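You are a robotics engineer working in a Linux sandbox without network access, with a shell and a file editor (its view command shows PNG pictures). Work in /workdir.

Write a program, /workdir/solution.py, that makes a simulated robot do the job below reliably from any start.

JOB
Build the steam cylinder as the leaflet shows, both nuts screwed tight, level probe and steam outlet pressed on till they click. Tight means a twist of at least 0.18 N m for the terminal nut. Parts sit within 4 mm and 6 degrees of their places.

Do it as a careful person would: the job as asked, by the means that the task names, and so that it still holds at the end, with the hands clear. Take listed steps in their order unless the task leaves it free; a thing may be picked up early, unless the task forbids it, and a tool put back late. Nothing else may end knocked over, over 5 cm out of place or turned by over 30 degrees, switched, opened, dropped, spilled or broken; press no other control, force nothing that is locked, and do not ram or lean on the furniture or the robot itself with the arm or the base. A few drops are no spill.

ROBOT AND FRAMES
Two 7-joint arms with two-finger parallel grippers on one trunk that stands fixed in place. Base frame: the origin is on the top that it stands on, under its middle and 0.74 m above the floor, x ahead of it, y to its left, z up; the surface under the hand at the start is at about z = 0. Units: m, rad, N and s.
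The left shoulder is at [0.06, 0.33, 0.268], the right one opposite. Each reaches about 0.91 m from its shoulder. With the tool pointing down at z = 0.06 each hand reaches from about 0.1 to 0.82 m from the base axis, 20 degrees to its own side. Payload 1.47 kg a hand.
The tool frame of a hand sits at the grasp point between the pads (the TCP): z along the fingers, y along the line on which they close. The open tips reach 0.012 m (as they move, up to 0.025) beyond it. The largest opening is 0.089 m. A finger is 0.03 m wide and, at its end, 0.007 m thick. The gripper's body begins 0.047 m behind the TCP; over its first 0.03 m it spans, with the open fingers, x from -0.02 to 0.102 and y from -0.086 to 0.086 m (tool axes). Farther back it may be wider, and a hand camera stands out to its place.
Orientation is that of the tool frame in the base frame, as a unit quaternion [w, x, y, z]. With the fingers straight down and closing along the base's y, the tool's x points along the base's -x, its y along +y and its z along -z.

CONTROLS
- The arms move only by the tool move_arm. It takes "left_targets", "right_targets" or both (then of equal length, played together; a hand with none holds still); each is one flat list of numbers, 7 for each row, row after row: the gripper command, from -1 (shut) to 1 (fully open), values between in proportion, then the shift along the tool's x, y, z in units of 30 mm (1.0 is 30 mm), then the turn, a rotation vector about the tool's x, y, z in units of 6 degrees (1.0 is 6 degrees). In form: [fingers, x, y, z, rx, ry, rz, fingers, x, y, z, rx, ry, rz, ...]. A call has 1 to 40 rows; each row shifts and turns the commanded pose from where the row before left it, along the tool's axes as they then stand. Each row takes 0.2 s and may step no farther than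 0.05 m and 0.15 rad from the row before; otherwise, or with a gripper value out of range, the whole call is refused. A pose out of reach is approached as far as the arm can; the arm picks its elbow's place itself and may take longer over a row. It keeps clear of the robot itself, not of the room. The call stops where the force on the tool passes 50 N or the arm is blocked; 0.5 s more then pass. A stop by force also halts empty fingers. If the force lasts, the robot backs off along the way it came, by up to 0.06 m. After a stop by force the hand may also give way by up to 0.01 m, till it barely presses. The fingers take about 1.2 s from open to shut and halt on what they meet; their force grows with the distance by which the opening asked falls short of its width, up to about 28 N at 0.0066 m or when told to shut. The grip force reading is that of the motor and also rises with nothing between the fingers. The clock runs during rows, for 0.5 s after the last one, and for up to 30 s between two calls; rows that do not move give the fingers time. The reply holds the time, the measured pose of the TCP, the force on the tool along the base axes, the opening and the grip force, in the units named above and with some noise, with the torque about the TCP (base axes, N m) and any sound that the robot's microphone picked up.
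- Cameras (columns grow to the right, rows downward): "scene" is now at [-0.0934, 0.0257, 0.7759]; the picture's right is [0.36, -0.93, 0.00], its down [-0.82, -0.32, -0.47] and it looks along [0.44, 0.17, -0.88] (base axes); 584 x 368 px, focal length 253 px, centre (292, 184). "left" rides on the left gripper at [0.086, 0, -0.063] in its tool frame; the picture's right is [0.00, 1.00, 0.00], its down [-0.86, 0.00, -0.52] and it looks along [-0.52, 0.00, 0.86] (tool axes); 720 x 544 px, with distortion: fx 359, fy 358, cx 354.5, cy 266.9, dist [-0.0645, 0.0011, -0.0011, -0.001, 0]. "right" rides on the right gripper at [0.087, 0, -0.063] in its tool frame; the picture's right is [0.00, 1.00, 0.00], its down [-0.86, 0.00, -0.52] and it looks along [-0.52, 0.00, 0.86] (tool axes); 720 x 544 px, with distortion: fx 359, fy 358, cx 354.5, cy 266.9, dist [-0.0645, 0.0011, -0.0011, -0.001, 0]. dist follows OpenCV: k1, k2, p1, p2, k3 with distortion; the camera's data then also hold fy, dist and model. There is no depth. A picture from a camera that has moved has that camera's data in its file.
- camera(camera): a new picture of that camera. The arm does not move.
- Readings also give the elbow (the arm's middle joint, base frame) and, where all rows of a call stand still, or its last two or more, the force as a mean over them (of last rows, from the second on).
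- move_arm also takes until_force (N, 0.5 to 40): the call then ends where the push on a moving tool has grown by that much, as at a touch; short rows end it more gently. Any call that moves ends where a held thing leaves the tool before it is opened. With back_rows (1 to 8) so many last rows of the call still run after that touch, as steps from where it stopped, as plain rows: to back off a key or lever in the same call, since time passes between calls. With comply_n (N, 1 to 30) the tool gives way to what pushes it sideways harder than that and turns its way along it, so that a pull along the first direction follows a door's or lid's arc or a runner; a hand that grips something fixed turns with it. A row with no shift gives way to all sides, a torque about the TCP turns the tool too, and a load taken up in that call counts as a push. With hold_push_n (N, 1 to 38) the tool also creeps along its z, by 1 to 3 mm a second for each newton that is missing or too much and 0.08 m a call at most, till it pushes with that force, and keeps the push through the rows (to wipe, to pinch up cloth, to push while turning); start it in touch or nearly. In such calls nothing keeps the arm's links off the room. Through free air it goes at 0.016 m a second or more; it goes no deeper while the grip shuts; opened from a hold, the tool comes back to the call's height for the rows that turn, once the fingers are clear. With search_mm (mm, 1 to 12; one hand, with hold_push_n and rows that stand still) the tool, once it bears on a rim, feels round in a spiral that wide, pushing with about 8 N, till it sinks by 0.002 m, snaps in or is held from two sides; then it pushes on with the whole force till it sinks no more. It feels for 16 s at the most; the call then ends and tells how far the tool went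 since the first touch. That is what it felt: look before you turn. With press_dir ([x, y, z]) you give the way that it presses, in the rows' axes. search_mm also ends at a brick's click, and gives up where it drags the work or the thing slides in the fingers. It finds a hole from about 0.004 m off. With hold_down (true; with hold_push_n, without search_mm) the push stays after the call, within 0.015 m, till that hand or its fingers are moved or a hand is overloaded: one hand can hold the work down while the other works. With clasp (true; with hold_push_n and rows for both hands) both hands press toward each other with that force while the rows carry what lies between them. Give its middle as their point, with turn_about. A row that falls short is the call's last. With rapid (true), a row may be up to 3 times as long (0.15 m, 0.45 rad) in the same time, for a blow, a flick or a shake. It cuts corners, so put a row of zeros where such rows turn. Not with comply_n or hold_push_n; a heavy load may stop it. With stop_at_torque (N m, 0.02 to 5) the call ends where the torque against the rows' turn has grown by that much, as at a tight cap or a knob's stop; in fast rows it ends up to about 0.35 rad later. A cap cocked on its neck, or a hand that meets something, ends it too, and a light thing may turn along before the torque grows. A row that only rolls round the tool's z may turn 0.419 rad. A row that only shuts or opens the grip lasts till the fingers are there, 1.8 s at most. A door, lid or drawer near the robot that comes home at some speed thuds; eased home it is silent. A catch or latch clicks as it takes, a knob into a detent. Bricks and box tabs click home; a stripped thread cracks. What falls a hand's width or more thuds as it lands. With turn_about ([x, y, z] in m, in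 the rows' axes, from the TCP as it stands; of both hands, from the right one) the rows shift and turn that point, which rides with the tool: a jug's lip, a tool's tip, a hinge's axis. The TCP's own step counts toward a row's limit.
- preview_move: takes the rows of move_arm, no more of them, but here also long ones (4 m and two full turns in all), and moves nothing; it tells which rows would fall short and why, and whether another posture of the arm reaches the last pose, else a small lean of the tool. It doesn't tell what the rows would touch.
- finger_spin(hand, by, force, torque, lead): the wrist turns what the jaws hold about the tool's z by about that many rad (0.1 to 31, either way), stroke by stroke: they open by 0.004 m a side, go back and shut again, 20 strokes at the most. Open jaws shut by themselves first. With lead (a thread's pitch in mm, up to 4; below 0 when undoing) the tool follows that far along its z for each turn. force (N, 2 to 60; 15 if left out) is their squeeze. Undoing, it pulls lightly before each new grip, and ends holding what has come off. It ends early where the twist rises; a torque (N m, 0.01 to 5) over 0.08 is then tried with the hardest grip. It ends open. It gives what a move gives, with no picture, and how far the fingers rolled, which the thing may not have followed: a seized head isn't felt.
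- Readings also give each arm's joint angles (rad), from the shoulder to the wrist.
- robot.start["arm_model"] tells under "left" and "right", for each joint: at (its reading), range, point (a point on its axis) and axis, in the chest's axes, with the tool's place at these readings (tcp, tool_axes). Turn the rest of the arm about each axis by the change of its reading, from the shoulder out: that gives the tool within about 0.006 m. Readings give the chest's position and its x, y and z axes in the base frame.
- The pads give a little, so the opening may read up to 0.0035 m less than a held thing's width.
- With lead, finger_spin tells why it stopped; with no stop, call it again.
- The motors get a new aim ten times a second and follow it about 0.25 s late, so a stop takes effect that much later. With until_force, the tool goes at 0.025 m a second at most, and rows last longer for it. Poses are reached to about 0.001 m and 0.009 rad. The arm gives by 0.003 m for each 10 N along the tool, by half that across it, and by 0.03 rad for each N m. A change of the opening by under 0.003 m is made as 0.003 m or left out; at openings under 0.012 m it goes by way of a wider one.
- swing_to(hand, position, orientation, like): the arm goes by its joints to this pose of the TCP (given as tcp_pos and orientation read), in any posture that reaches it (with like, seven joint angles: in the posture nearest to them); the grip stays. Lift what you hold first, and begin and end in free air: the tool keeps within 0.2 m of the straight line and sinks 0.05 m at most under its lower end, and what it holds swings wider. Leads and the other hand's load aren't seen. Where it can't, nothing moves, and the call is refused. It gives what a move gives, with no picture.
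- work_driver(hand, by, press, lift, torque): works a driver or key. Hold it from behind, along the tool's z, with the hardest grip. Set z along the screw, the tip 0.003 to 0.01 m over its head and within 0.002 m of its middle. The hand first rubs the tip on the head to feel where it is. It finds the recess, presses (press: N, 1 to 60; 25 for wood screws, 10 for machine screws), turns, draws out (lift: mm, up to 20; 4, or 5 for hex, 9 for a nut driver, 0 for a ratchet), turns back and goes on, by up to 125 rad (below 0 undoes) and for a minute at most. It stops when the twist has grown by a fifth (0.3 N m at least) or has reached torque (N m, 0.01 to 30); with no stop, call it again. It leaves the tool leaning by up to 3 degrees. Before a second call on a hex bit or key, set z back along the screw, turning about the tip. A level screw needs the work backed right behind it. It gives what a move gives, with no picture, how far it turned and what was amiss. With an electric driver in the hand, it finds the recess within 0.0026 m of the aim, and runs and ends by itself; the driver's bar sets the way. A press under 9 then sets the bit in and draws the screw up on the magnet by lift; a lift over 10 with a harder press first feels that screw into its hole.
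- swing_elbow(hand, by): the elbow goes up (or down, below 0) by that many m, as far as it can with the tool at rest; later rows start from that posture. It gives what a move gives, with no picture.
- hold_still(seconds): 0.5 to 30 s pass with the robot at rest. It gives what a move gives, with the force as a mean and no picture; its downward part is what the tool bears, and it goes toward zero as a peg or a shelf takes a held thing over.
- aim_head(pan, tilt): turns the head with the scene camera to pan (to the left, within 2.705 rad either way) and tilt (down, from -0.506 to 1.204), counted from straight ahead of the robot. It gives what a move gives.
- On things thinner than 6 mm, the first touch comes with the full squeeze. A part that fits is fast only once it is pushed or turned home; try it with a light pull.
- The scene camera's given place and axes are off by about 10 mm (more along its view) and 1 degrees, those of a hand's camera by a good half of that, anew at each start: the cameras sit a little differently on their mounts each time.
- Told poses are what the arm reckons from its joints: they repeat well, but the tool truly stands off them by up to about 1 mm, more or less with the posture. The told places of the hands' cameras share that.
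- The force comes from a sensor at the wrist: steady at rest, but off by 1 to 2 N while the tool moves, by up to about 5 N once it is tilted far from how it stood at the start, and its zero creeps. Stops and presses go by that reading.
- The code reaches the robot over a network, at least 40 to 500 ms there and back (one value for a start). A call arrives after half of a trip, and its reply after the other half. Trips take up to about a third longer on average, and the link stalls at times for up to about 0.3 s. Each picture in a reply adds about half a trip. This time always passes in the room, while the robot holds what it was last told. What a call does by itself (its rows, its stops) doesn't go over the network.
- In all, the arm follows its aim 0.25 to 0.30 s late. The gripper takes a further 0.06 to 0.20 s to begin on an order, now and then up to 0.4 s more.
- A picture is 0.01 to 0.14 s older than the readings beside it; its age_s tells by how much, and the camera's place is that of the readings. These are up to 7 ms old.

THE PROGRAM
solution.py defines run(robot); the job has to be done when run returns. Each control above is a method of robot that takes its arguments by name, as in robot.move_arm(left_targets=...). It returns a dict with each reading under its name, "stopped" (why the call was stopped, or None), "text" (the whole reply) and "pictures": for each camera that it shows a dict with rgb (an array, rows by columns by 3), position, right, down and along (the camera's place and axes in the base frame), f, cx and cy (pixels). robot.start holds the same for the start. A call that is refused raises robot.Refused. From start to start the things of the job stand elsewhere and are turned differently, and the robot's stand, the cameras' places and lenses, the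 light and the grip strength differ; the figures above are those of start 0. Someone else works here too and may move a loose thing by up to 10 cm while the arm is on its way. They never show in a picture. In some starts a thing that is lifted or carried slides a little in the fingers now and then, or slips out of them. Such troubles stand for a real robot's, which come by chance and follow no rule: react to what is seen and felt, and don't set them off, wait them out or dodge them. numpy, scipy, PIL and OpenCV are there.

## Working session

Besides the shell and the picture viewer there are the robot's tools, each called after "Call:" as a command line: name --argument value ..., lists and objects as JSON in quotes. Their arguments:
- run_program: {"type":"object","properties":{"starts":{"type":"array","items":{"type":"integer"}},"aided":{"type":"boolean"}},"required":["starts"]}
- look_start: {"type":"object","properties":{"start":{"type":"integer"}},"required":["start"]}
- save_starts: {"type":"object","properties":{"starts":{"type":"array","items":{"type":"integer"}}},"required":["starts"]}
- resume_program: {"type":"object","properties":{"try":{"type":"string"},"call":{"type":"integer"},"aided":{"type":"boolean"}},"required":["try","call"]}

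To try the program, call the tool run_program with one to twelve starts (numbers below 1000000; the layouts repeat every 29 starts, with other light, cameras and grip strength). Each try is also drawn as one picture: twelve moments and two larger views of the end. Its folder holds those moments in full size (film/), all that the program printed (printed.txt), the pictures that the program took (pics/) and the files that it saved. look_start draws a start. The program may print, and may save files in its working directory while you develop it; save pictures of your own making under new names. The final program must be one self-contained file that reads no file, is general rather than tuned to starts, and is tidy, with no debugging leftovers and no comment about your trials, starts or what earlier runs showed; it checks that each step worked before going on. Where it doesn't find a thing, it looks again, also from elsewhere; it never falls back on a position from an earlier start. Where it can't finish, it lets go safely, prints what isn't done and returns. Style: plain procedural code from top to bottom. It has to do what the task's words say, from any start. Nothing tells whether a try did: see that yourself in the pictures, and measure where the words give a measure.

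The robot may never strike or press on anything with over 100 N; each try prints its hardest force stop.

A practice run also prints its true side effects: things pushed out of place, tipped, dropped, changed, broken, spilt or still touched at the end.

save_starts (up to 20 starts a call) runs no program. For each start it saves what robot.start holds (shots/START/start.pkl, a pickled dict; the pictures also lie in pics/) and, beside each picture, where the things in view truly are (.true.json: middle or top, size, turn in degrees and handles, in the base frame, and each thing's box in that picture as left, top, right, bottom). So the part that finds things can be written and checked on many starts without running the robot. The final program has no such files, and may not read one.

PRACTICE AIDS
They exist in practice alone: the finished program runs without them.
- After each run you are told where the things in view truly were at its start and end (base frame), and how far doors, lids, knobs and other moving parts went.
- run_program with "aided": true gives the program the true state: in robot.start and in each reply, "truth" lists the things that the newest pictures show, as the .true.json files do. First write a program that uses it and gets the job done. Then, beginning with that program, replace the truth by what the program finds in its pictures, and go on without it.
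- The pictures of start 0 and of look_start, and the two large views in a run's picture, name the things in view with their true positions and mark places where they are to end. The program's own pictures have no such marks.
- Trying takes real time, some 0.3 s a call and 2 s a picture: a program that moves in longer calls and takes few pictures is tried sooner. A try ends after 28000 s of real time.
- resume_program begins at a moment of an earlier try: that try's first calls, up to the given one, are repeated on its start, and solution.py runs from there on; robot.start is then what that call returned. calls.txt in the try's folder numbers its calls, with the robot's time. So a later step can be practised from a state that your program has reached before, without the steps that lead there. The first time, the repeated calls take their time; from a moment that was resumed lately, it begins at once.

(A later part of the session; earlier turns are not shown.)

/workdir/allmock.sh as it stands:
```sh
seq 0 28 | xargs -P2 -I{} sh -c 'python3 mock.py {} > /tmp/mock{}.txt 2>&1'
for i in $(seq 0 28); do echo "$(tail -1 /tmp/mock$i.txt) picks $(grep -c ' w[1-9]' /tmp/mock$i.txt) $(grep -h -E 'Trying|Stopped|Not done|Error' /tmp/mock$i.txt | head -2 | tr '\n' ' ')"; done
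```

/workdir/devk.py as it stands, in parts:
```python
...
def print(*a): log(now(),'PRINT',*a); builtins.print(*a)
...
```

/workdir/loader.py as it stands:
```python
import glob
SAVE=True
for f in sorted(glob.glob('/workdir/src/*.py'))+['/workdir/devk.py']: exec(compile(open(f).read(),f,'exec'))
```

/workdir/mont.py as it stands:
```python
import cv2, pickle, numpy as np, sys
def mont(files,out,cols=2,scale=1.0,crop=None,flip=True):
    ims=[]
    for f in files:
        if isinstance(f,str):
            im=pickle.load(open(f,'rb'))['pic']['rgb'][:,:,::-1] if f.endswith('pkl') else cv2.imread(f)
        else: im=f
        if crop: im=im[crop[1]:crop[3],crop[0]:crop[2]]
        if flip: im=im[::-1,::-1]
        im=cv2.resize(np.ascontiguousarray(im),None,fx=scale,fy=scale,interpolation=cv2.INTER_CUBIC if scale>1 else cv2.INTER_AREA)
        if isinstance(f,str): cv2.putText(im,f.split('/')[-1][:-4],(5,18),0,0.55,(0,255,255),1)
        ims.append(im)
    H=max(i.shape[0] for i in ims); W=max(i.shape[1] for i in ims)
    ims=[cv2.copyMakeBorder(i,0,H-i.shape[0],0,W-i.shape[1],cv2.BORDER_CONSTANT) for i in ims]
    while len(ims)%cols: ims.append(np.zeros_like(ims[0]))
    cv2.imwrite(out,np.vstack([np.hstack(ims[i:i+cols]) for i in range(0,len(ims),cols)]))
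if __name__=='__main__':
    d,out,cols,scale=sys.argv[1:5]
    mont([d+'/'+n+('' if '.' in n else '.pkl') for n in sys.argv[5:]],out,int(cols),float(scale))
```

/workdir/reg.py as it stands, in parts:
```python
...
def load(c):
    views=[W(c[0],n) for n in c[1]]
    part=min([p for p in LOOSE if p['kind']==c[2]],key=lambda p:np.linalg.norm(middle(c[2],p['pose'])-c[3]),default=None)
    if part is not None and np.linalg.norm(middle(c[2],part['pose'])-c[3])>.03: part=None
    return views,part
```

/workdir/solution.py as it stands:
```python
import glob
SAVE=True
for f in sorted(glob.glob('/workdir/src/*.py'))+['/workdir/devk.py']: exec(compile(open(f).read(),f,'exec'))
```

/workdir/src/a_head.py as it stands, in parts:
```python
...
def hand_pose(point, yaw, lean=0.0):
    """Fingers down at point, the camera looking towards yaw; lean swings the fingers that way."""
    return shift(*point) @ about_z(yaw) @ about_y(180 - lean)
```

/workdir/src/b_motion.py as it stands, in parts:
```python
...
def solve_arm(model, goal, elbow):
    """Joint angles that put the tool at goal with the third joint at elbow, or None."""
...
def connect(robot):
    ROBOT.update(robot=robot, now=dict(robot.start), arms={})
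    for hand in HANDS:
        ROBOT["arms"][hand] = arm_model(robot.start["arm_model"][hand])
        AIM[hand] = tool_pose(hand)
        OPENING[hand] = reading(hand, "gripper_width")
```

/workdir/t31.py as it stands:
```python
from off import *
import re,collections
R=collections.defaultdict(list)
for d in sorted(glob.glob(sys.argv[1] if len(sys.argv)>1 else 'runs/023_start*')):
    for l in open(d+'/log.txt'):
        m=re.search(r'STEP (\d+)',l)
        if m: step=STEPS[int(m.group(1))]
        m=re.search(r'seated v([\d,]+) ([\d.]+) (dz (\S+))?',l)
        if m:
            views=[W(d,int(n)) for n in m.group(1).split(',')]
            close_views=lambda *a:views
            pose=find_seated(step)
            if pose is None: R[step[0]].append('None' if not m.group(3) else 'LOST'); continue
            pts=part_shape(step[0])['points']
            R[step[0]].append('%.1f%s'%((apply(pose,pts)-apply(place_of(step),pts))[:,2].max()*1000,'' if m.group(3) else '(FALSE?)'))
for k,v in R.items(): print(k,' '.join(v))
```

```bash
cd /workdir; sed -i 's/^            close_views=lambda \*a:views/            find_seated.__globals__["close_views"]=lambda *a:views/' t31.py; timeout 570 python3 t31.py
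```

```text
strainer -0.9 -0.1 -0.3 0.6 -0.3 0.3 0.4 0.5 -0.1 -0.1 -0.4 0.3
electrode 0.3 0.6 1.7 0.9 1.2 1.2 2.4 2.6 1.3 1.5 1.5 1.0 0.6 1.1 1.3 1.7 1.0 2.0 1.6 1.4 0.9 0.2 1.2 1.0
bar 1.0 1.7 None 1.0 1.8 0.9 2.2 0.9 3.8 1.2 1.4 1.1 None 1.5
gasket 0.1 0.5 0.3 1.5 0.3 0.2 0.8 0.5 -0.2 0.4 0.1 -0.1
lid 0.5 0.3 0.8 0.7 0.4 0.7 0.5 5.9 0.7 0.3 0.7 0.8
washer -0.0 0.6 -0.0 0.3 0.4 0.6 0.4 0.4 0.2 0.4 0.4 0.2 0.1 0.4 0.6 0.6 0.3 0.3 0.2 0.0 None None 0.0 None 0.5 1.0 0.8
nut 6.9 0.3 6.6 0.9 6.8 0.7 7.6 -0.2 5.9 0.3 7.8 1.1 7.2 1.0 7.0 1.6 None 8.0 2.2 None None None -1.8 -1.9 7.1 2.4 6.9 2.1 7.5 2.2 None None 7.7 -0.3 6.3 2.1 7.0 1.5 7.4 2.0 8.0 0.8 7.7 1.4 6.5 -0.0 7.4 1.4 None None -1.9 -2.1 -1.8 7.4 1.5 None 6.7 1.5
probe 12.3 -1.0 12.4 -0.3 None 20.6 -1.2 21.8 1.0 None None None None 19.3 -1.2 21.3 -0.4 20.5 -0.5 18.8 -0.6 21.9 0.3
outlet 1.8 0.5 1.6 0.6 2.1 0.7 1.7 0.9 2.3 0.8 2.1 0.5 2.2 1.1 2.1 1.0 2.0 0.9
```

```bash
cd /workdir; timeout 575 bash allmock.sh
```

```text
layout 0 robot time 1149 calls 490 cpu 19 picks 15 
layout 1 robot time 1274 calls 562 cpu 25 picks 17 
layout 2 robot time 1157 calls 490 cpu 19 picks 15 
layout 3 robot time 1213 calls 520 cpu 22 picks 16 
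layout 4 robot time 1256 calls 547 cpu 35 picks 18 
layout 5 robot time 1173 calls 502 cpu 19 picks 15 
layout 6 robot time 1162 calls 495 cpu 18 picks 15 
layout 7 robot time 1244 calls 535 cpu 27 picks 17 
layout 8 robot time 1151 calls 488 cpu 20 picks 15 
layout 9 robot time 1141 calls 483 cpu 20 picks 15 
layout 10 robot time 1182 calls 507 cpu 26 picks 15 
layout 11 robot time 1262 calls 552 cpu 35 picks 17 
layout 12 robot time 1255 calls 548 cpu 37 picks 18 
layout 13 robot time 1166 calls 495 cpu 20 picks 15 
layout 14 robot time 1177 calls 505 cpu 20 picks 15 
layout 15 robot time 1168 calls 503 cpu 20 picks 15 
layout 16 robot time 1241 calls 530 cpu 21 picks 16 
layout 17 robot time 1179 calls 505 cpu 21 picks 15 
layout 18 robot time 1227 calls 534 cpu 21 picks 16 
layout 19 robot time 1227 calls 521 cpu 30 picks 16 
layout 20 robot time 1210 calls 521 cpu 20 picks 16 
layout 21 robot time 1180 calls 505 cpu 19 picks 15 
layout 22 robot time 1130 calls 470 cpu 17 picks 14 
layout 23 robot time 1166 calls 501 cpu 19 picks 15 
layout 24 robot time 1149 calls 488 cpu 19 picks 15 
layout 25 robot time 1207 calls 519 cpu 20 picks 16 
layout 26 robot time 1163 calls 499 cpu 19 picks 15 
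layout 27 robot time 1111 calls 468 cpu 17 picks 14 
layout 28 robot time 1150 calls 488 cpu 20 picks 15 
```

```bash
cd /workdir; cp loader.py solution.py; rm -rf src_026; cp -r src src_026
```

```text
(no output)
```

Call:
run_program --starts '[124,133,142,144]' --aided true

```text
start 124: the program ran to its end; ended at 1384 s after 742 calls; force stops 0; side effects: none; picture: runs/026_start124/film.png
truly, at the start (base frame, m): tall strainer middle [0.396, -0.134, 0.066], turned 178.0 degrees; electrode middle [0.43, 0.018, 0.092], turned -90.0 degrees; electrode middle [0.43, -0.047, 0.092], turned -90.0 degrees; spacer bar middle [0.225, 0.18, 0.027], turned -90.0 degrees; rim gasket middle [0.27, 0.37, 0.025], turned -90.0 degrees; cylinder lid middle [0.44, 0.37, 0.024], turned -90.0 degrees; sealing washer middle [0.32, 0.02, 0.024], turned -90.0 degrees; sealing washer middle [0.32, -0.04, 0.024], turned -90.0 degrees; terminal nut middle [0.2, -0.073, 0.019], turned 36.0 degrees; terminal nut middle [0.314, -0.157, 0.019], turned 34.0 degrees; level probe middle [0.288, 0.004, 0.02], turned 0.0 degrees; steam outlet middle [0.189, 0.043, 0.026], turned -39.0 degrees; blue work t-shirt middle [0.358, -0.358, 0.048], its own corners (two of the hem, then the upper outer ends) [[0.349, -0.265, 0.009], [0.377, -0.369, 0.006], [0.228, -0.278, 0.016], [0.417, -0.289, 0.005]], the middle of its top edge [0.325, -0.467, 0.009], 12% lying open; cylinder shell middle [0.355, 0.18, 0.081], turned -90.0 degrees; white laundry tote middle [0.335, -0.366, 0.038], turned -180.0 degrees; cylinder kit board middle [0.355, 0.18, 0.024], turned -90.0 degrees
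truly, at the end (base frame, m): electrode middle [0.355, 0.23, 0.104], turned -91.0 degrees; electrode middle [0.355, 0.13, 0.104], turned -91.0 degrees; rim gasket middle [0.356, 0.179, 0.14], turned -129.0 degrees; cylinder lid middle [0.355, 0.18, 0.154], turned -90.0 degrees; sealing washer middle [0.355, 0.13, 0.164], turned -106.0 degrees; sealing washer middle [0.355, 0.23, 0.164], turned -67.0 degrees; terminal nut middle [0.355, 0.23, 0.174], turned 91.0 degrees; terminal nut middle [0.355, 0.13, 0.174], turned 43.0 degrees; level probe middle [0.307, 0.18, 0.151], turned 43.0 degrees; steam outlet middle [0.355, 0.18, 0.173], turned -93.0 degrees; blue work t-shirt middle [0.358, -0.358, 0.048], its own corners (two of the hem, then the upper outer ends) [[0.349, -0.265, 0.009], [0.377, -0.369, 0.006], [0.228, -0.278, 0.016], [0.417, -0.289, 0.005]], the middle of its top edge [0.325, -0.467, 0.009], 12% lying open; white laundry tote middle [0.335, -0.366, 0.038], turned -180.0 degrees; red lead middle [0.381, 0.65, 0.003]; yellow lead middle [0.381, 0.698, 0.003]; green lead middle [0.381, 0.744, 0.003]; blue lead middle [0.381, 0.791, 0.003]
The steam cylinder is built.

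start 133: the program ran to its end; ended at 1480 s after 808 calls; force stops 0; side effects: none; picture: runs/026_start133/film.png
truly, at the start (base frame, m): tall strainer middle [0.511, -0.081, 0.066], turned 153.0 degrees; electrode middle [0.43, -0.082, 0.092], turned -90.0 degrees; electrode middle [0.43, -0.147, 0.092], turned -90.0 degrees; spacer bar middle [0.225, 0.08, 0.027], turned -90.0 degrees; rim gasket middle [0.27, 0.27, 0.025], turned -90.0 degrees; cylinder lid middle [0.44, 0.27, 0.024], turned -90.0 degrees; sealing washer middle [0.32, -0.08, 0.024], turned -90.0 degrees; sealing washer middle [0.32, -0.14, 0.024], turned -90.0 degrees; terminal nut middle [0.296, -0.034, 0.019], turned 35.0 degrees; terminal nut middle [0.225, -0.021, 0.019], turned -122.0 degrees; level probe middle [0.17, -0.225, 0.008], turned 179.0 degrees; steam outlet middle [0.225, -0.15, 0.027], turned 117.0 degrees; cylinder shell middle [0.355, 0.08, 0.081], turned -90.0 degrees; cylinder leaflet middle [0.637, 0.295, 0.133], turned -90.0 degrees; cylinder kit board middle [0.355, 0.08, 0.024], turned -90.0 degrees; blue work t-shirt middle [0.358, -0.458, 0.048], its own corners (two of the hem, then the upper outer ends) [[0.349, -0.365, 0.009], [0.377, -0.469, 0.006], [0.228, -0.378, 0.016], [0.417, -0.389, 0.005]], the middle of its top edge [0.325, -0.567, 0.009], 12% lying open
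truly, at the end (base frame, m): electrode middle [0.354, 0.13, 0.104], turned -90.0 degrees; electrode middle [0.355, 0.03, 0.104], turned -90.0 degrees; rim gasket middle [0.355, 0.08, 0.14], turned -67.0 degrees; cylinder lid middle [0.355, 0.08, 0.154], turned -89.0 degrees; sealing washer middle [0.355, 0.03, 0.164], turned -76.0 degrees; sealing washer middle [0.354, 0.13, 0.164], turned -53.0 degrees; terminal nut middle [0.354, 0.13, 0.174], turned 119.0 degrees; terminal nut middle [0.355, 0.03, 0.174], turned -102.0 degrees; level probe middle [0.307, 0.079, 0.15], turned -101.0 degrees; steam outlet middle [0.355, 0.08, 0.173], turned 50.0 degrees; blue work t-shirt middle [0.358, -0.458, 0.048], its own corners (two of the hem, then the upper outer ends) [[0.349, -0.365, 0.009], [0.377, -0.469, 0.006], [0.228, -0.378, 0.016], [0.417, -0.389, 0.005]], the middle of its top edge [0.325, -0.567, 0.009], 12% lying open; white laundry tote middle [0.335, -0.466, 0.038], turned -180.0 degrees; red lead middle [0.381, 0.55, 0.003]; yellow lead middle [0.381, 0.598, 0.003]; green lead middle [0.381, 0.644, 0.003]; blue lead middle [0.381, 0.691, 0.003]
Trying again: the left hand was stopped: stopped (left hand): the held thing left the tool; the commanded pose is now the measured one
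Trying again: the left hand was stopped: stopped (left hand): the held thing left the tool; the commanded pose is now the measured one
The steam cylinder is built.

start 142: the program ran to its end; ended at 1349 s after 762 calls; force stops 0; side effects: none; picture: runs/026_start142/film.png
truly, at the start (base frame, m): tall strainer middle [0.421, -0.095, 0.066], turned 83.0 degrees; electrode middle [0.43, 0.018, 0.092], turned -90.0 degrees; electrode middle [0.43, -0.047, 0.092], turned -90.0 degrees; spacer bar middle [0.225, 0.18, 0.027], turned -90.0 degrees; rim gasket middle [0.27, 0.37, 0.025], turned -90.0 degrees; cylinder lid middle [0.447, 0.354, 0.024], turned -87.0 degrees; sealing washer middle [0.32, 0.02, 0.024], turned -90.0 degrees; sealing washer middle [0.32, -0.04, 0.024], turned -90.0 degrees; terminal nut middle [0.191, -0.058, 0.019], turned 138.0 degrees; terminal nut middle [0.31, -0.166, 0.019], turned 54.0 degrees; level probe middle [0.214, 0.064, 0.02], turned 35.0 degrees; steam outlet middle [0.26, -0.037, 0.027], turned -73.0 degrees; cylinder shell middle [0.355, 0.18, 0.081], turned -90.0 degrees; cylinder kit board middle [0.355, 0.18, 0.024], turned -90.0 degrees; blue work t-shirt middle [0.358, -0.358, 0.048], its own corners (two of the hem, then the upper outer ends) [[0.349, -0.265, 0.009], [0.377, -0.368, 0.006], [0.228, -0.277, 0.016], [0.417, -0.289, 0.005]], the middle of its top edge [0.326, -0.467, 0.009], 12% lying open; white laundry tote middle [0.335, -0.366, 0.038], turned -180.0 degrees
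truly, at the end (base frame, m): electrode middle [0.355, 0.23, 0.104], turned -90.0 degrees; electrode middle [0.356, 0.129, 0.104], turned -90.0 degrees; rim gasket middle [0.356, 0.18, 0.14], turned -127.0 degrees; cylinder lid middle [0.355, 0.18, 0.154], turned -89.0 degrees; sealing washer middle [0.355, 0.23, 0.164], turned -55.0 degrees; sealing washer middle [0.356, 0.129, 0.164], turned -78.0 degrees; terminal nut middle [0.356, 0.129, 0.174], turned 173.0 degrees; terminal nut middle [0.355, 0.23, 0.174], turned 92.0 degrees; level probe middle [0.307, 0.179, 0.15], turned 8.0 degrees; steam outlet middle [0.355, 0.18, 0.173], turned -100.0 degrees; blue work t-shirt middle [0.358, -0.358, 0.048], its own corners (two of the hem, then the upper outer ends) [[0.349, -0.265, 0.009], [0.377, -0.368, 0.006], [0.228, -0.277, 0.016], [0.417, -0.289, 0.005]], the middle of its top edge [0.326, -0.467, 0.009], 12% lying open; white laundry tote middle [0.335, -0.366, 0.038], turned -180.0 degrees; red lead middle [0.381, 0.651, 0.003]; yellow lead middle [0.381, 0.698, 0.003]; green lead middle [0.381, 0.745, 0.003]; blue lead middle [0.381, 0.791, 0.003]
The steam cylinder is built.

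start 144: the program ran to its end; ended at 1623 s after 878 calls; force stops 0; side effects: none; picture: runs/026_start144/film.png
truly, at the start (base frame, m): tall strainer middle [0.495, -0.104, 0.066], turned 37.0 degrees; electrode middle [0.43, 0.018, 0.092], turned -90.0 degrees; electrode middle [0.43, -0.047, 0.092], turned -90.0 degrees; spacer bar middle [0.225, 0.18, 0.027], turned -90.0 degrees; rim gasket middle [0.27, 0.37, 0.025], turned -90.0 degrees; cylinder lid middle [0.44, 0.37, 0.024], turned -90.0 degrees; sealing washer middle [0.32, 0.02, 0.024], turned -90.0 degrees; sealing washer middle [0.32, -0.04, 0.024], turned -90.0 degrees; terminal nut middle [0.256, -0.016, 0.019], turned 21.0 degrees; terminal nut middle [0.176, -0.15, 0.013], turned 89.0 degrees; level probe middle [0.261, -0.124, 0.02], turned 26.0 degrees; steam outlet middle [0.274, -0.206, 0.027], turned 4.0 degrees; cylinder shell middle [0.355, 0.18, 0.081], turned -90.0 degrees; blue work t-shirt middle [0.358, -0.358, 0.048], its own corners (two of the hem, then the upper outer ends) [[0.349, -0.265, 0.009], [0.377, -0.369, 0.006], [0.228, -0.278, 0.016], [0.417, -0.289, 0.005]], the middle of its top edge [0.325, -0.467, 0.009], 12% lying open; cylinder kit board middle [0.355, 0.18, 0.024], turned -90.0 degrees; white laundry tote middle [0.335, -0.366, 0.038], turned -180.0 degrees
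truly, at the end (base frame, m): electrode middle [0.355, 0.23, 0.104], turned -90.0 degrees; electrode middle [0.356, 0.129, 0.104], turned -90.0 degrees; rim gasket middle [0.356, 0.181, 0.14], turned -132.0 degrees; cylinder lid middle [0.356, 0.18, 0.154], turned -90.0 degrees; sealing washer middle [0.356, 0.13, 0.164], turned -68.0 degrees; sealing washer middle [0.356, 0.23, 0.164], turned -95.0 degrees; terminal nut middle [0.355, 0.23, 0.174], turned 64.0 degrees; terminal nut middle [0.356, 0.129, 0.174], turned -89.0 degrees; level probe middle [0.308, 0.18, 0.151], turned 88.0 degrees; steam outlet middle [0.356, 0.18, 0.173], turned -84.0 degrees; blue work t-shirt middle [0.358, -0.358, 0.048], its own corners (two of the hem, then the upper outer ends) [[0.349, -0.265, 0.009], [0.377, -0.369, 0.006], [0.228, -0.278, 0.016], [0.417, -0.289, 0.005]], the middle of its top edge [0.325, -0.467, 0.009], 12% lying open; white laundry tote middle [0.335, -0.366, 0.038], turned -180.0 degrees; red lead middle [0.381, 0.65, 0.003]; yellow lead middle [0.381, 0.698, 0.003]; green lead middle [0.381, 0.744, 0.003]; blue lead middle [0.381, 0.791, 0.003]
The steam cylinder is built.
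```

```bash
cd /workdir; for s in 124 133 142 144; do echo "== $s"; grep -h "PRINT\|DROP\|PREVIEW\|NOSWING\|UNREACH\|lead\|sink False\|Traceback\|stock\|search_mm" runs/026_start$s/log.txt | sed 's/q \[[^]]*\]//' | cut -c1-230; done
```

```text
== 124
  73.7   16 #38 stock 12 of 12 e[431, 16] t2 e[431, -49] t2 s[396, -136] t0 l[441, 369] t0 g[271, 370] t0 b[225, 179] t0 o[192, 46] t101 p[288, 19] t90 w[321, -42] t0 w[320, 19] t0 n[200, -75] t0 n[315, -159] t0
 280.4   22 #130   PREVIEW right [225.1, 178.9, 241.6] y-90 l0 right hand would fall short: row 3, 4, 5, 6, 7, 8, 9, 10, 11, 12, 13 (row 3: the arm would meet the other arm; short by 0.007 m and 0.105 rad; another posture of the a
 283.1   22 #131   NOSWING right [225.1, 178.9, 285.0] y-90 l0
1152.2   46 #427   NOSWING right [322.3, 187.3, 318.6] y-152 l22
    1173.1   46 #437 move_ r {'hold_push_n': 8, 'search_mm': 4} p [321.7, 188.0, 200.5] y-152 l23  F [0.4, -1.3, -0.7] w 0.016 the right tool went since the first touch: [0.0005, -0.0007, -0.0117] | stopped in row 1 (right hand): 
1293.9   53 #502   NOSWING right [466.6, -160.7, 283.3] y45 l-68
1315.7   54 #511   NOSWING right [371.0, 177.9, 305.1] y-184 l33
1384.3   55 #551 PRINT The steam cylinder is built.
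== 133
  70.7   16 #38 stock 12 of 12 e[431, -147] t2 e[431, -82] t1 s[512, -81] t0 l[441, 271] t0 g[271, 271] t0 b[225, 81] t0 o[220, -152] t101 p[171, -238] t104 w[321, -140] t0 w[321, -79] t0 n[226, -20] t0 n[297, -34] t0
 411.5   28 #199   DROP gasket 8.7 s after pick at [340.9, 275.8, 48.2] now [400.5, 138.3, 287.3] swing_to False
 411.5   28 #199 PRINT Trying again: the left hand was stopped: stopped (left hand): the held thing left the tool; the commanded pose is now the measured one
 456.9   38 #222 stock 8 of 8 l[441, 271] t0 g[356, 113] t0 o[220, -152] t101 p[171, -239] t103 w[321, -140] t0 w[321, -80] t0 n[226, -20] t0 n[297, -33] t0
    1255.0   58 #480 move_ r {'hold_push_n': 8, 'search_mm': 4} p [311.8, 92.4, 195.9] y-114 l20  F [0.4, 0.3, 0.9] w 0.0156 the right tool went since the first touch: [-0.0031, -0.0017, -0.0199] | stopped in row 1 (right hand): i
1335.3   62 #527   DROP outlet 5.2 s after pick at [237.2, -143.5, 41.1] now [236.3, -143.4, 290.1] swing_to True
1335.3   62 #527 PRINT Trying again: the left hand was stopped: stopped (left hand): the held thing left the tool; the commanded pose is now the measured one
1376.8   65 #548 stock 1 of 1 o[313, -98] t101
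1394.2   67 #556   NOSWING left [289.2, -74.6, 285.7] y-229 l-68
1394.2   67 #556   NOSWING left [294.6, 237.7, 307.8] y-229 l-68
1479.8   69 #603 PRINT The steam cylinder is built.
== 142
  70.7   15 #40 stock 12 of 12 e[430, 17] t1 e[431, -49] t2 s[420, -96] t0 l[447, 353] t0 g[270, 369] t0 b[225, 178] t0 o[266, -37] t101 p[224, 49] t90 w[320, 18] t0 w[320, -41] t0 n[191, -59] t0 n[310, -167] t0
 276.7   21 #138   PREVIEW right [224.6, 178.3, 242.7] y-90 l0 right hand would fall short: row 3, 4, 5, 6, 7, 8, 9, 10, 11, 12, 13 (row 3: the arm would meet the other arm; short by 0.007 m and 0.105 rad; another posture of the a
 279.0   21 #139   NOSWING right [224.6, 178.3, 285.0] y-90 l0
1110.2   44 #436   NOSWING right [320.3, 189.0, 318.2] y-145 l22
1114.4   44 #437   PREVIEW right [320.3, 189.0, 295.6] y-145 l22 right hand would fall short: row 2 (row 2: the arm is stretched; short by 0.01 m and 0.0 rad; no clear posture reaches the last pose from here; it does with the tool
1115.8   44 #438   PREVIEW right [320.3, 189.0, 295.6] y-145 l22 right hand would fall short: row 4 (row 4: the arm is stretched; short by 0.008 m and 0.0 rad; no clear posture reaches the last pose from here; it does with the too
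1115.8   44 #438   NOSWING right [305.1, 196.0, 318.2] y-85 l22
1117.8   44 #439   PREVIEW right [305.1, 196.0, 295.6] y-85 l22 right hand would fall short: row 2 (row 2: the arm is stretched; short by 0.007 m and 0.0 rad; no clear posture reaches the last pose from here; it does with the tool
1119.2   44 #440   PREVIEW right [305.1, 196.0, 295.6] y-85 l22 right hand would fall short: row 4 (row 4: the arm is stretched; short by 0.006 m and 0.0 rad; no clear posture reaches the last pose from here; it does with the tool
1119.2   44 #440   NOSWING right [322.3, 185.1, 318.2] y-160 l22
1266.7   51 #522   NOSWING right [370.3, 177.0, 305.1] y-186 l33
    1298.9   51 #532 move_ r {'hold_push_n': 8, 'search_mm': 4} p [370.7, 173.8, 198.0] y-182 l33  F [-0.1, 8.2, 8.4] w 0.0229 the right tool went since the first touch: [0.0004, -0.0056, 0.0013]
1349.1   52 #563 PRINT The steam cylinder is built.
== 144
  59.4    5 #32   lead 1 v1,2,7,8 0.29 electrode [430.2, 16.7, 92.4] t1.0 h90 ERR [0.2, -1.3, 0.4] true t1 y-90
  89.7   18 #46   lead 1 v1,2,7,8 0.27 nut [271.2, -142.4, 19.0] t180.0 h180 ERR [95.2, 7.6, 6.0] true t90 y89
  89.7   18 #46   lead 2 v1,2,7,8 0.20 nut [172.3, -150.9, 11.8] t156.6 h-151 ERR [-3.7, -0.9, -1.2] true t90 y89
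 107.7   18 #49   PREVIEW left [171.6, -151.2, 130.0] y90 l0 left hand would fall short: row 2, 3, 4 (row 2: the arm would meet the other arm; short by 0.007 m and 0.0 rad; another posture of the arm reaches the last pose)
 109.3   18 #50   PREVIEW left [171.6, -151.2, 130.0] y90 l0 left hand would fall short: row 3, 4, 5 (row 3: the arm would meet the other arm; short by 0.007 m and 0.0 rad; another posture of the arm reaches the last pose)
 110.7   18 #51   PREVIEW left [171.6, -151.2, 130.0] y90 l0 left hand would fall short: row 4, 5 (row 4: the arm would meet the other arm; short by 0.015 m and 0.0 rad; another posture of the arm reaches the last pose)
 110.7   18 #51   NOSWING left [171.6, -151.2, 285.0] y-225 l0
 115.3   18 #54   PREVIEW left [171.6, -151.2, 130.0] y45 l0 left hand would fall short: row 9, 10, 11, 12, 13 (row 9: the arm would meet the other arm; short by 0.0 m and 0.105 rad; no clear posture reaches the last pose from her
 115.3   18 #54   PREVIEW left [171.6, -151.2, 285.0] y-225 l0 left hand would fall short: row 2, 3, 4 (row 2: the arm would meet the other arm; short by 0.039 m and 0.0 rad; no clear posture reaches the last pose from here; it do
 118.6   18 #55   NOSWING left [171.6, -151.2, 285.0] y45 l0
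 121.5   18 #56   PREVIEW left [171.6, -151.2, 130.0] y45 l0 left hand would fall short: row 2, 3, 4, 5 (row 2: the arm would meet the other arm; short by 0.025 m and 0.0 rad; another posture of the arm reaches the last pose)
 122.9   18 #57   PREVIEW left [171.6, -151.2, 130.0] y45 l0 left hand would fall short: row 5 (row 5: the arm would meet the other arm; short by 0.039 m and 0.0 rad; another posture of the arm reaches the last pose)
 127.2   20 #60 stock 12 of 12 e[431, -49] t1 e[430, 17] t1 s[495, -106] t0 l[440, 369] t0 g[270, 370] t0 b[225, 179] t0 o[274, -201] t101 p[269, -140] t90 w[321, -41] t0 w[320, 19] t0 n[256, -17] t0 n[173, -151] t90
 336.9   26 #157   PREVIEW right [225.0, 179.3, 242.5] y-90 l0 right hand would fall short: row 3, 4, 5, 6, 7, 8, 9, 10, 11, 12, 13 (row 3: the arm would meet the other arm; short by 0.007 m and 0.105 rad; another posture of the a
     610.2   36 #281 move_ r {'hold_push_n': 8, 'search_mm': 4} p [355.5, 228.7, 183.9] y-125 l-1  F [1.4, -3.8, 8.9] w 0.0235 the right tool went since the first touch: [0.0005, 0.0002, -0.0009]
 900.9   42 #360   PREVIEW left [173.5, -150.8, 132.8] y90 l0 left hand would fall short: row 3, 4 (row 3: the arm would meet the other arm; short by 0.025 m and 0.0 rad; another posture of the arm reaches the last pose)
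 902.3   42 #361   PREVIEW left [173.5, -150.8, 132.8] y90 l0 left hand would fall short: row 4, 5 (row 4: the arm would meet the other arm; short by 0.025 m and 0.0 rad; another posture of the arm reaches the last pose)
1370.2   61 #511   NOSWING right [320.0, 190.4, 317.9] y-140 l22
1374.6   61 #512   PREVIEW right [320.0, 190.4, 295.9] y-140 l22 right hand would fall short: row 2 (row 2: the arm is stretched; short by 0.015 m and 0.0 rad; no clear posture reaches the last pose from here; it does with the too
1376.2   61 #513   PREVIEW right [320.0, 190.4, 295.9] y-140 l22 right hand would fall short: row 4 (row 4: the arm is stretched; short by 0.014 m and 0.0 rad; no clear posture reaches the last pose from here; it does with the too
1376.2   61 #513   NOSWING right [304.3, 196.2, 317.9] y-80 l22
1528.6   69 #591   NOSWING right [466.9, -161.2, 283.3] y45 l-68
1549.9   69 #600   NOSWING right [371.0, 179.2, 305.7] y-180 l33
1549.9   69 #600   NOSWING right [339.7, 128.0, 305.7] y-180 l33
1572.7   69 #611   PREVIEW right [371.0, 180.5, 289.1] y-180 l33 right hand would fall short: row 1 (row 1: the arm is stretched; short by 0.02 m and 0.0 rad; no clear posture reaches the last pose from here; it does with the tool
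1623.2   70 #641 PRINT The steam cylinder is built.
```

View /workdir/runs/026_start133/film.png

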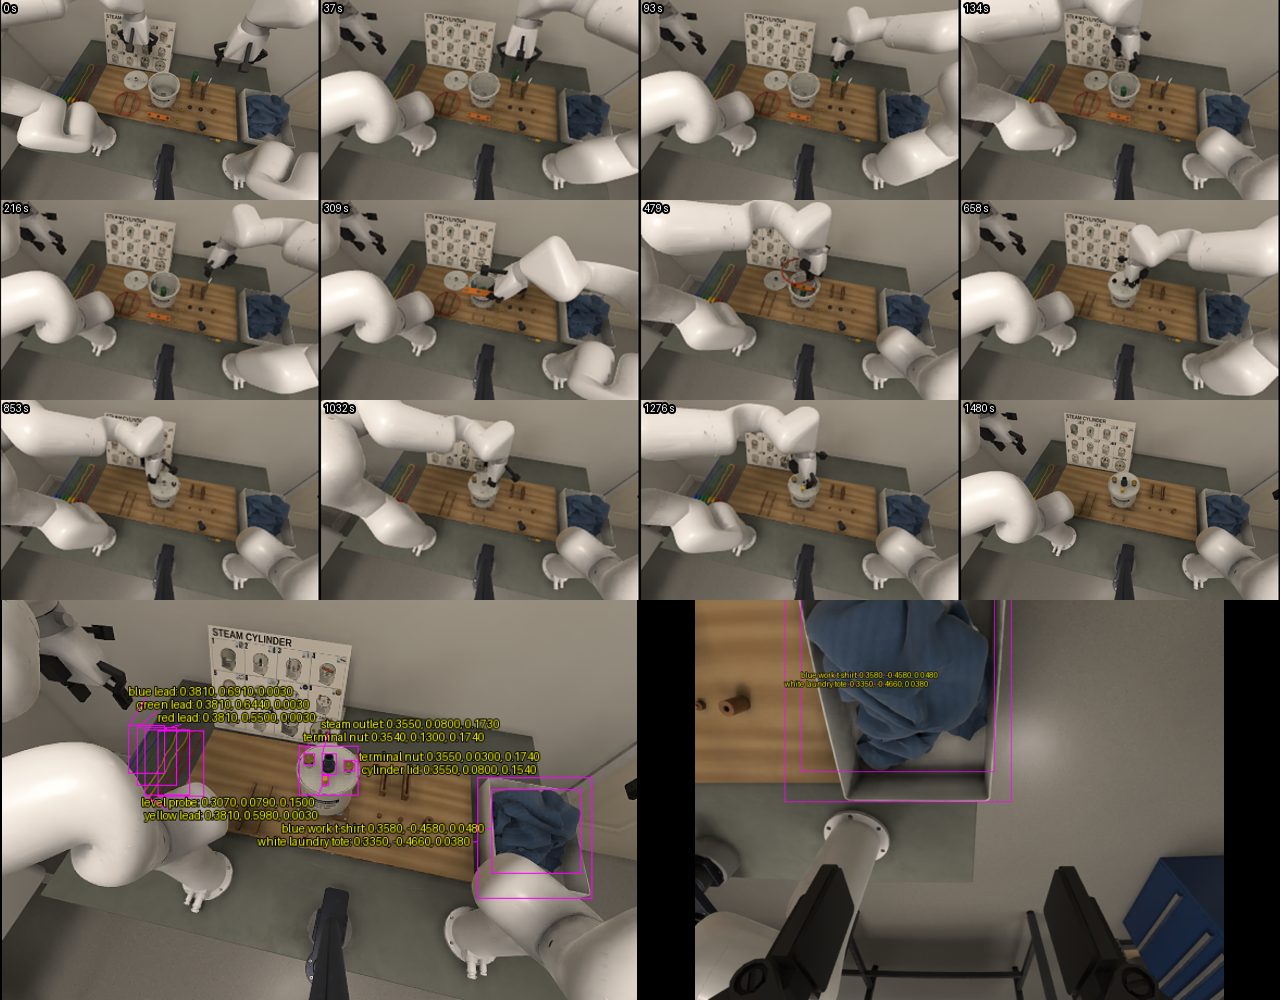

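```bash
cd /workdir; sed -n '/STEP 11/,$p' runs/026_start142/log.txt | cut -c1-250; sed -n '/STEP 4/,/STEP 5/p' runs/026_start133/log.txt | cut -c1-220; cat > t32.py <<'E'
from off import *
import re
st=pickle.load(open('/workdir/shots/0/start.pkl','rb'))
class R: start=st
connect(R)
seen=set()
for f in sorted(glob.glob('runs/02[3-6]*/log.txt')):
    for l in open(f):
        m=re.search(r'(PREVIEW|NOSWING) (\w+) (\[.*?\]) y(\S+) l(\S+)(.*)',l)
        if m and ('stretched' in l or m.group(1)=='NOSWING'):
            g=hand_pose(np.array(eval(m.group(3)))/1000,float(m.group(4)),float(m.group(5)))
            j=solve_arm(ROBOT['arms'][m.group(2)],g,0)
            if j is not None and j[3]<1.2: print(f[5:17],m.group(1),m.group(2),m.group(3),m.group(4),m.group(5),np.degrees(j).round(),re.findall('short by \S+',l))
# smallest j4 really used
q=[]
for f in sorted(glob.glob('runs/02[3-6]*/calls.log')):
    for l in open(f):
        m=re.search(r' q (\[.*?\])',l)
        if m: q.append(eval(m.group(1)))
q=np.array(q); print(np.sort(q[:,3])[:40])
E
python3 t32.py
```

```text
1182.5   46 #484 STEP 11 outlet
1192.0   46 #489   identify v97,98 0.50 outlet [260.8, -38.5, 27.3] t101.0 h-163 ERR [0.8, -1.5, 0.3] true t101 y-73
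1192.0   49 #489   grasp left y-163 l0 [248.6, -42.3, 41.2] w 0.0228 open 0.0368 pad [0.0, 0.0, 15.9]
1202.8   49 #493   follow v99 0.42 d [-0.6, 0.3, -0.0] outlet [260.2, -38.2, 27.7] t101.0 h-163 ERR [0.2, -1.2, 0.7] true t101 y-73
1207.7   49 #495   lay down at [433.4, -191.7, 32.1] t101
1219.4   49 #500   grip v100 0.25 d [-0.0, -0.6, 0.4] [-0.0, 0.0, -0.3] w 0.0229 outlet [450.2, -176.8, 56.4] t101.1 h46 ERR [2.2, 0.2, 0.4] true t101 y135 PRIOR  [1.8, 0.8, 1.3] 
1244.5   50 #512   identify v101,102 0.50 outlet [446.7, -178.0, 28.2] t101.0 h45 ERR [-0.3, -1.0, 1.2] true t101 y135
1244.5   50 #512   grasp right y45 l-68 [464.1, -160.6, 38.6] w 0.0228 open 0.0368 pad [-8.0, 0.0, 15.9]
1257.3   51 #518   follow v103 0.56 d [1.3, 1.5, -0.0] outlet [448.0, -176.5, 27.7] t101.0 h45 ERR [1.0, 0.5, 0.7] true t101 y135
1266.7   51 #522   NOSWING right [370.3, 177.0, 305.1] y-186 l33
1274.8   51 #526   grip v104 0.51 d [-0.3, 1.3, -0.4] [-0.4, 0.0, -0.0] w 0.0231 outlet [355.2, 177.1, 211.4] t0.6 h174 ERR [0.2, -0.9, 0.4] true t1 y-96 PRIOR  [1.5, 0.3, -0.1] 
1274.8   51 #526   review v104 [354.9, 179.1, 1.0] 0.2  [[0.355, 0.18, 0.081]]
    1298.9   51 #532 move_ r {'hold_push_n': 8, 'search_mm': 4} p [370.7, 173.8, 198.0] y-182 l33 q [45, 44, 5, 61, 23, 96, 49] F [-0.1, 8.2, 8.4] w 0.0229 the right tool went since the first touch: [0.0004, -0.0056, 0.0013]
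1300.0   51 #533   sink True dz 1.2 F [-0.2, 9.4, 13.3]
1317.8   52 #542   review v105,106 [355.1, 178.2, 0.4] 0.4  [[0.355, 0.179, 0.081]]
1317.8   52 #542   seated v105,106 0.49 dz 2.1 outlet [355.1, 178.9, 175.1] t0.2 h0 ERR [0.1, -1.1, 1.1] true t0 y-100
    1334.7   52 #554 move_ l  p [355.3, 178.6, 220.8] y-225 l-0 q [25, -27, 2, 144, 1, 63, -19] F [-6.0, 2.4, 28.1] w 0.0 heard: snap [-4.0, 3.0, 24.1]
1345.9   52 #562   review v107,108 [355.4, 178.1, 0.1] 0.4  [[0.355, 0.179, 0.081]]
1345.9   52 #562   seated v107,108 0.52 dz 0.6 outlet [355.4, 178.6, 173.6] t0.1 h0 ERR [0.4, -1.4, 0.6] true t0 y-100
1349.1   52 #563 PRINT The steam cylinder is built.
 383.5   27 #185 STEP 4 gasket
 391.9   28 #190   identify v43,44 0.72 gasket [270.2, 270.7, 24.6] t0.1 h0 ERR [0.2, 0.7, -0.4] true t0 y-90
 391.9   28 #190   grasp left y-266 l0 [341.4, 275.5, 48.3] w 0.008400000000000001 open 0.0224 pad [0.0, 0.0, 23.7]
 397.9   28 #194   follow v45 0.47 d [-0.5, 0.3, 0.0] gasket [269.7, 271.0, 24.6] t0.1 h0 ERR [-0.3, 1.0, -0.4] true t0 y-90
 411.5   28 #199   DROP gasket 8.7 s after pick at [340.9, 275.8, 48.2] now [400.5, 138.3, 287.3] swing_to False
 411.5   28 #199 PRINT Trying again: the left hand was stopped: stopped (left hand): the held thing left the tool; the commanded pose is now the measured one
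 411.5   28 #199 STEP 4 gasket
 421.2   29 #206   review v46,47 [355.4, 81.0, 0.3] -0.2 p[-0.1, 0.5] c[-0.1, 51.0] s[-0.2, 51.6] c[-0.5, -49.9] s[-0.9, -50.1] [[0.355, 0.08, 0.081]]
 421.2   29 #206   seated v46,47 0.18 None
 456.9   33 #222   identify v52,53 0.74 gasket [355.7, 112.8, 151.6] t0.1 h0 ERR [-0.3, 0.8, -0.4] true t0 y-53
 456.9   38 #222 stock 8 of 8 l[441, 271] t0 g[356, 113] t0 o[220, -152] t101 p[171, -239] t103 w[321, -140] t0 w[321, -80] t0 n[226, -20] t0 n[297, -33] t0
 456.9   38 #222   grasp left y-207 l0 [322.8, 49.3, 175.3] w 0.008400000000000001 open 0.0224 pad [0.0, 0.0, 23.4]
 469.7   38 #226   follow v54 0.68 d [-0.1, 0.2, -0.0] gasket [355.6, 113.0, 151.9] t0.1 h0 ERR [-0.4, 1.0, -0.1] true t0 y-53
 483.6   39 #232   grip v55 0.63 d [-0.0, -0.9, -0.6] [-0.1, -0.0, -0.5] w 0.0079 gasket [355.8, 82.3, 174.6] t0.0 h139 ERR [0.8, 1.3, 0.6] true t0 y-66 PRIOR  [0.6, 0.3, 0.3] 
 483.6   39 #232   review v55 [355.3, 80.9, 0.6] -0.0 p[0.1, 0.3] c[-0.3, 51.5] s[-0.1, 51.1] c[-0.6, -50.2] s[-0.4, -50.0] [[0.355, 0.08, 0.081]]
 487.8   39 #235   sink True dz -0.3 F [-0.3, 0.8, 1.8]
 502.1   39 #242   review v56,57 [355.3, 81.0, 0.3] -0.2 p[0.1, 0.3] c[-0.3, 51.5] s[-0.1, 51.1] c[-0.6, -50.2] s[-0.4, -50.0] [[0.355, 0.08, 0.081]]
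 502.1   39 #242   seated v56,57 0.67 dz -0.2 gasket [355.8, 80.4, 139.3] t0.3 h0 ERR [-0.2, 0.4, -0.7] true t0 y-67
 502.1   39 #242 STEP 5 lid
023_start106 NOSWING right [320.6, 189.1, 262.8] -145 22 [ 59.  48.   0.  39.  10. 113.  26.] []
023_start106 NOSWING right [370.4, 180.2, 250.0] -179 33 [ 48.  53.   0.  36.  26. 112.  52.] []
023_start106 NOSWING right [347.0, 192.9, 275.0] -59 33 [ 73.  55.   0.  28. -27. 117. -56.] []
023_start114 NOSWING right [132.1, 73.2, 283.3] 76 -68 [  78.   51.    0.   47.    4.  151. -176.] []
023_start114 NOSWING right [132.1, 73.2, 253.3] 76 -68 [  78.   50.    0.   53.    3.  145. -176.] []
023_start114 NOSWING right [132.1, 73.2, 228.3] 76 -68 [  78.   50.    0.   56.    3.  141. -177.] []
023_start114 NOSWING right [466.0, -160.1, 283.3] 45 -68 [ 33.  61.   0.  30. -26. 154. 151.] []
023_start114 NOSWING right [345.9, 191.6, 305.5] -54 33 [ 73.  53.   0.  29. -29. 117. -62.] []
023_start91/ NOSWING right [231.1, 47.8, 283.3] -261 -68 [ 80.  41.   0.  64. -27. 138. 152.] []
023_start91/ NOSWING right [231.1, 47.8, 253.3] -261 -68 [ 80.  42.   0.  68. -26. 134. 154.] []
023_start94/ NOSWING right [465.7, -158.5, 283.3] 44 -68 [ 33.  65.   0.  22. -28. 158. 149.] []
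023_start94/ NOSWING right [369.5, 178.2, 275.5] -184 33 [ 47.  49.   0.  40.  27. 111.  57.] []
023_start94/ NOSWING right [369.5, 178.2, 250.5] -184 33 [ 48.  46.   0.  48.  26. 106.  54.] []
023_start94/ NOSWING right [368.6, 174.2, 305.5] -199 33 [ 46.  35.   0.  59.  30. 100.  67.] []
023_start99/ NOSWING right [318.9, 191.4, 263.7] -141 22 [ 60.  52.   0.  33.   9. 116.  23.] []
023_start99/ NOSWING right [303.3, 197.4, 288.8] -81 22 [ 70.  53.   0.  27. -12. 119. -33.] []
026_start124 NOSWING right [466.6, -160.7, 283.3] 45 -68 [ 33.  61.   0.  30. -27. 154. 151.] []
026_start133 NOSWING left [294.6, 237.7, 307.8] -229 -68 [ -49.  -94.    0. -180.   68.   99.  -90.] []
026_start142 NOSWING right [370.3, 177.0, 305.1] -186 33 [ 47.  52.   0.  29.  29. 117.  62.] []
026_start144 NOSWING right [466.9, -161.2, 283.3] 45 -68 [ 33.  61.   0.  30. -27. 154. 151.] []
026_start144 NOSWING right [339.7, 128.0, 305.7] -180 33 [ 47.  32.   0.  63.  25. 108.  50.] []
[21 21 21 21 21 22 22 22 22 23 25 25 26 26 27 28 29 30 30 31 31 32 32 32 32 32 33 33 34 34 35 35 35 36 36 36 36 37 37 37]/workdir/t32.py:13: SyntaxWarning: invalid escape sequence '\S'
  if j is not None and j[3]<1.2: print(f[5:17],m.group(1),m.group(2),m.group(3),m.group(4),m.group(5),np.degrees(j).round(),re.findall('short by \S+',l))
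```

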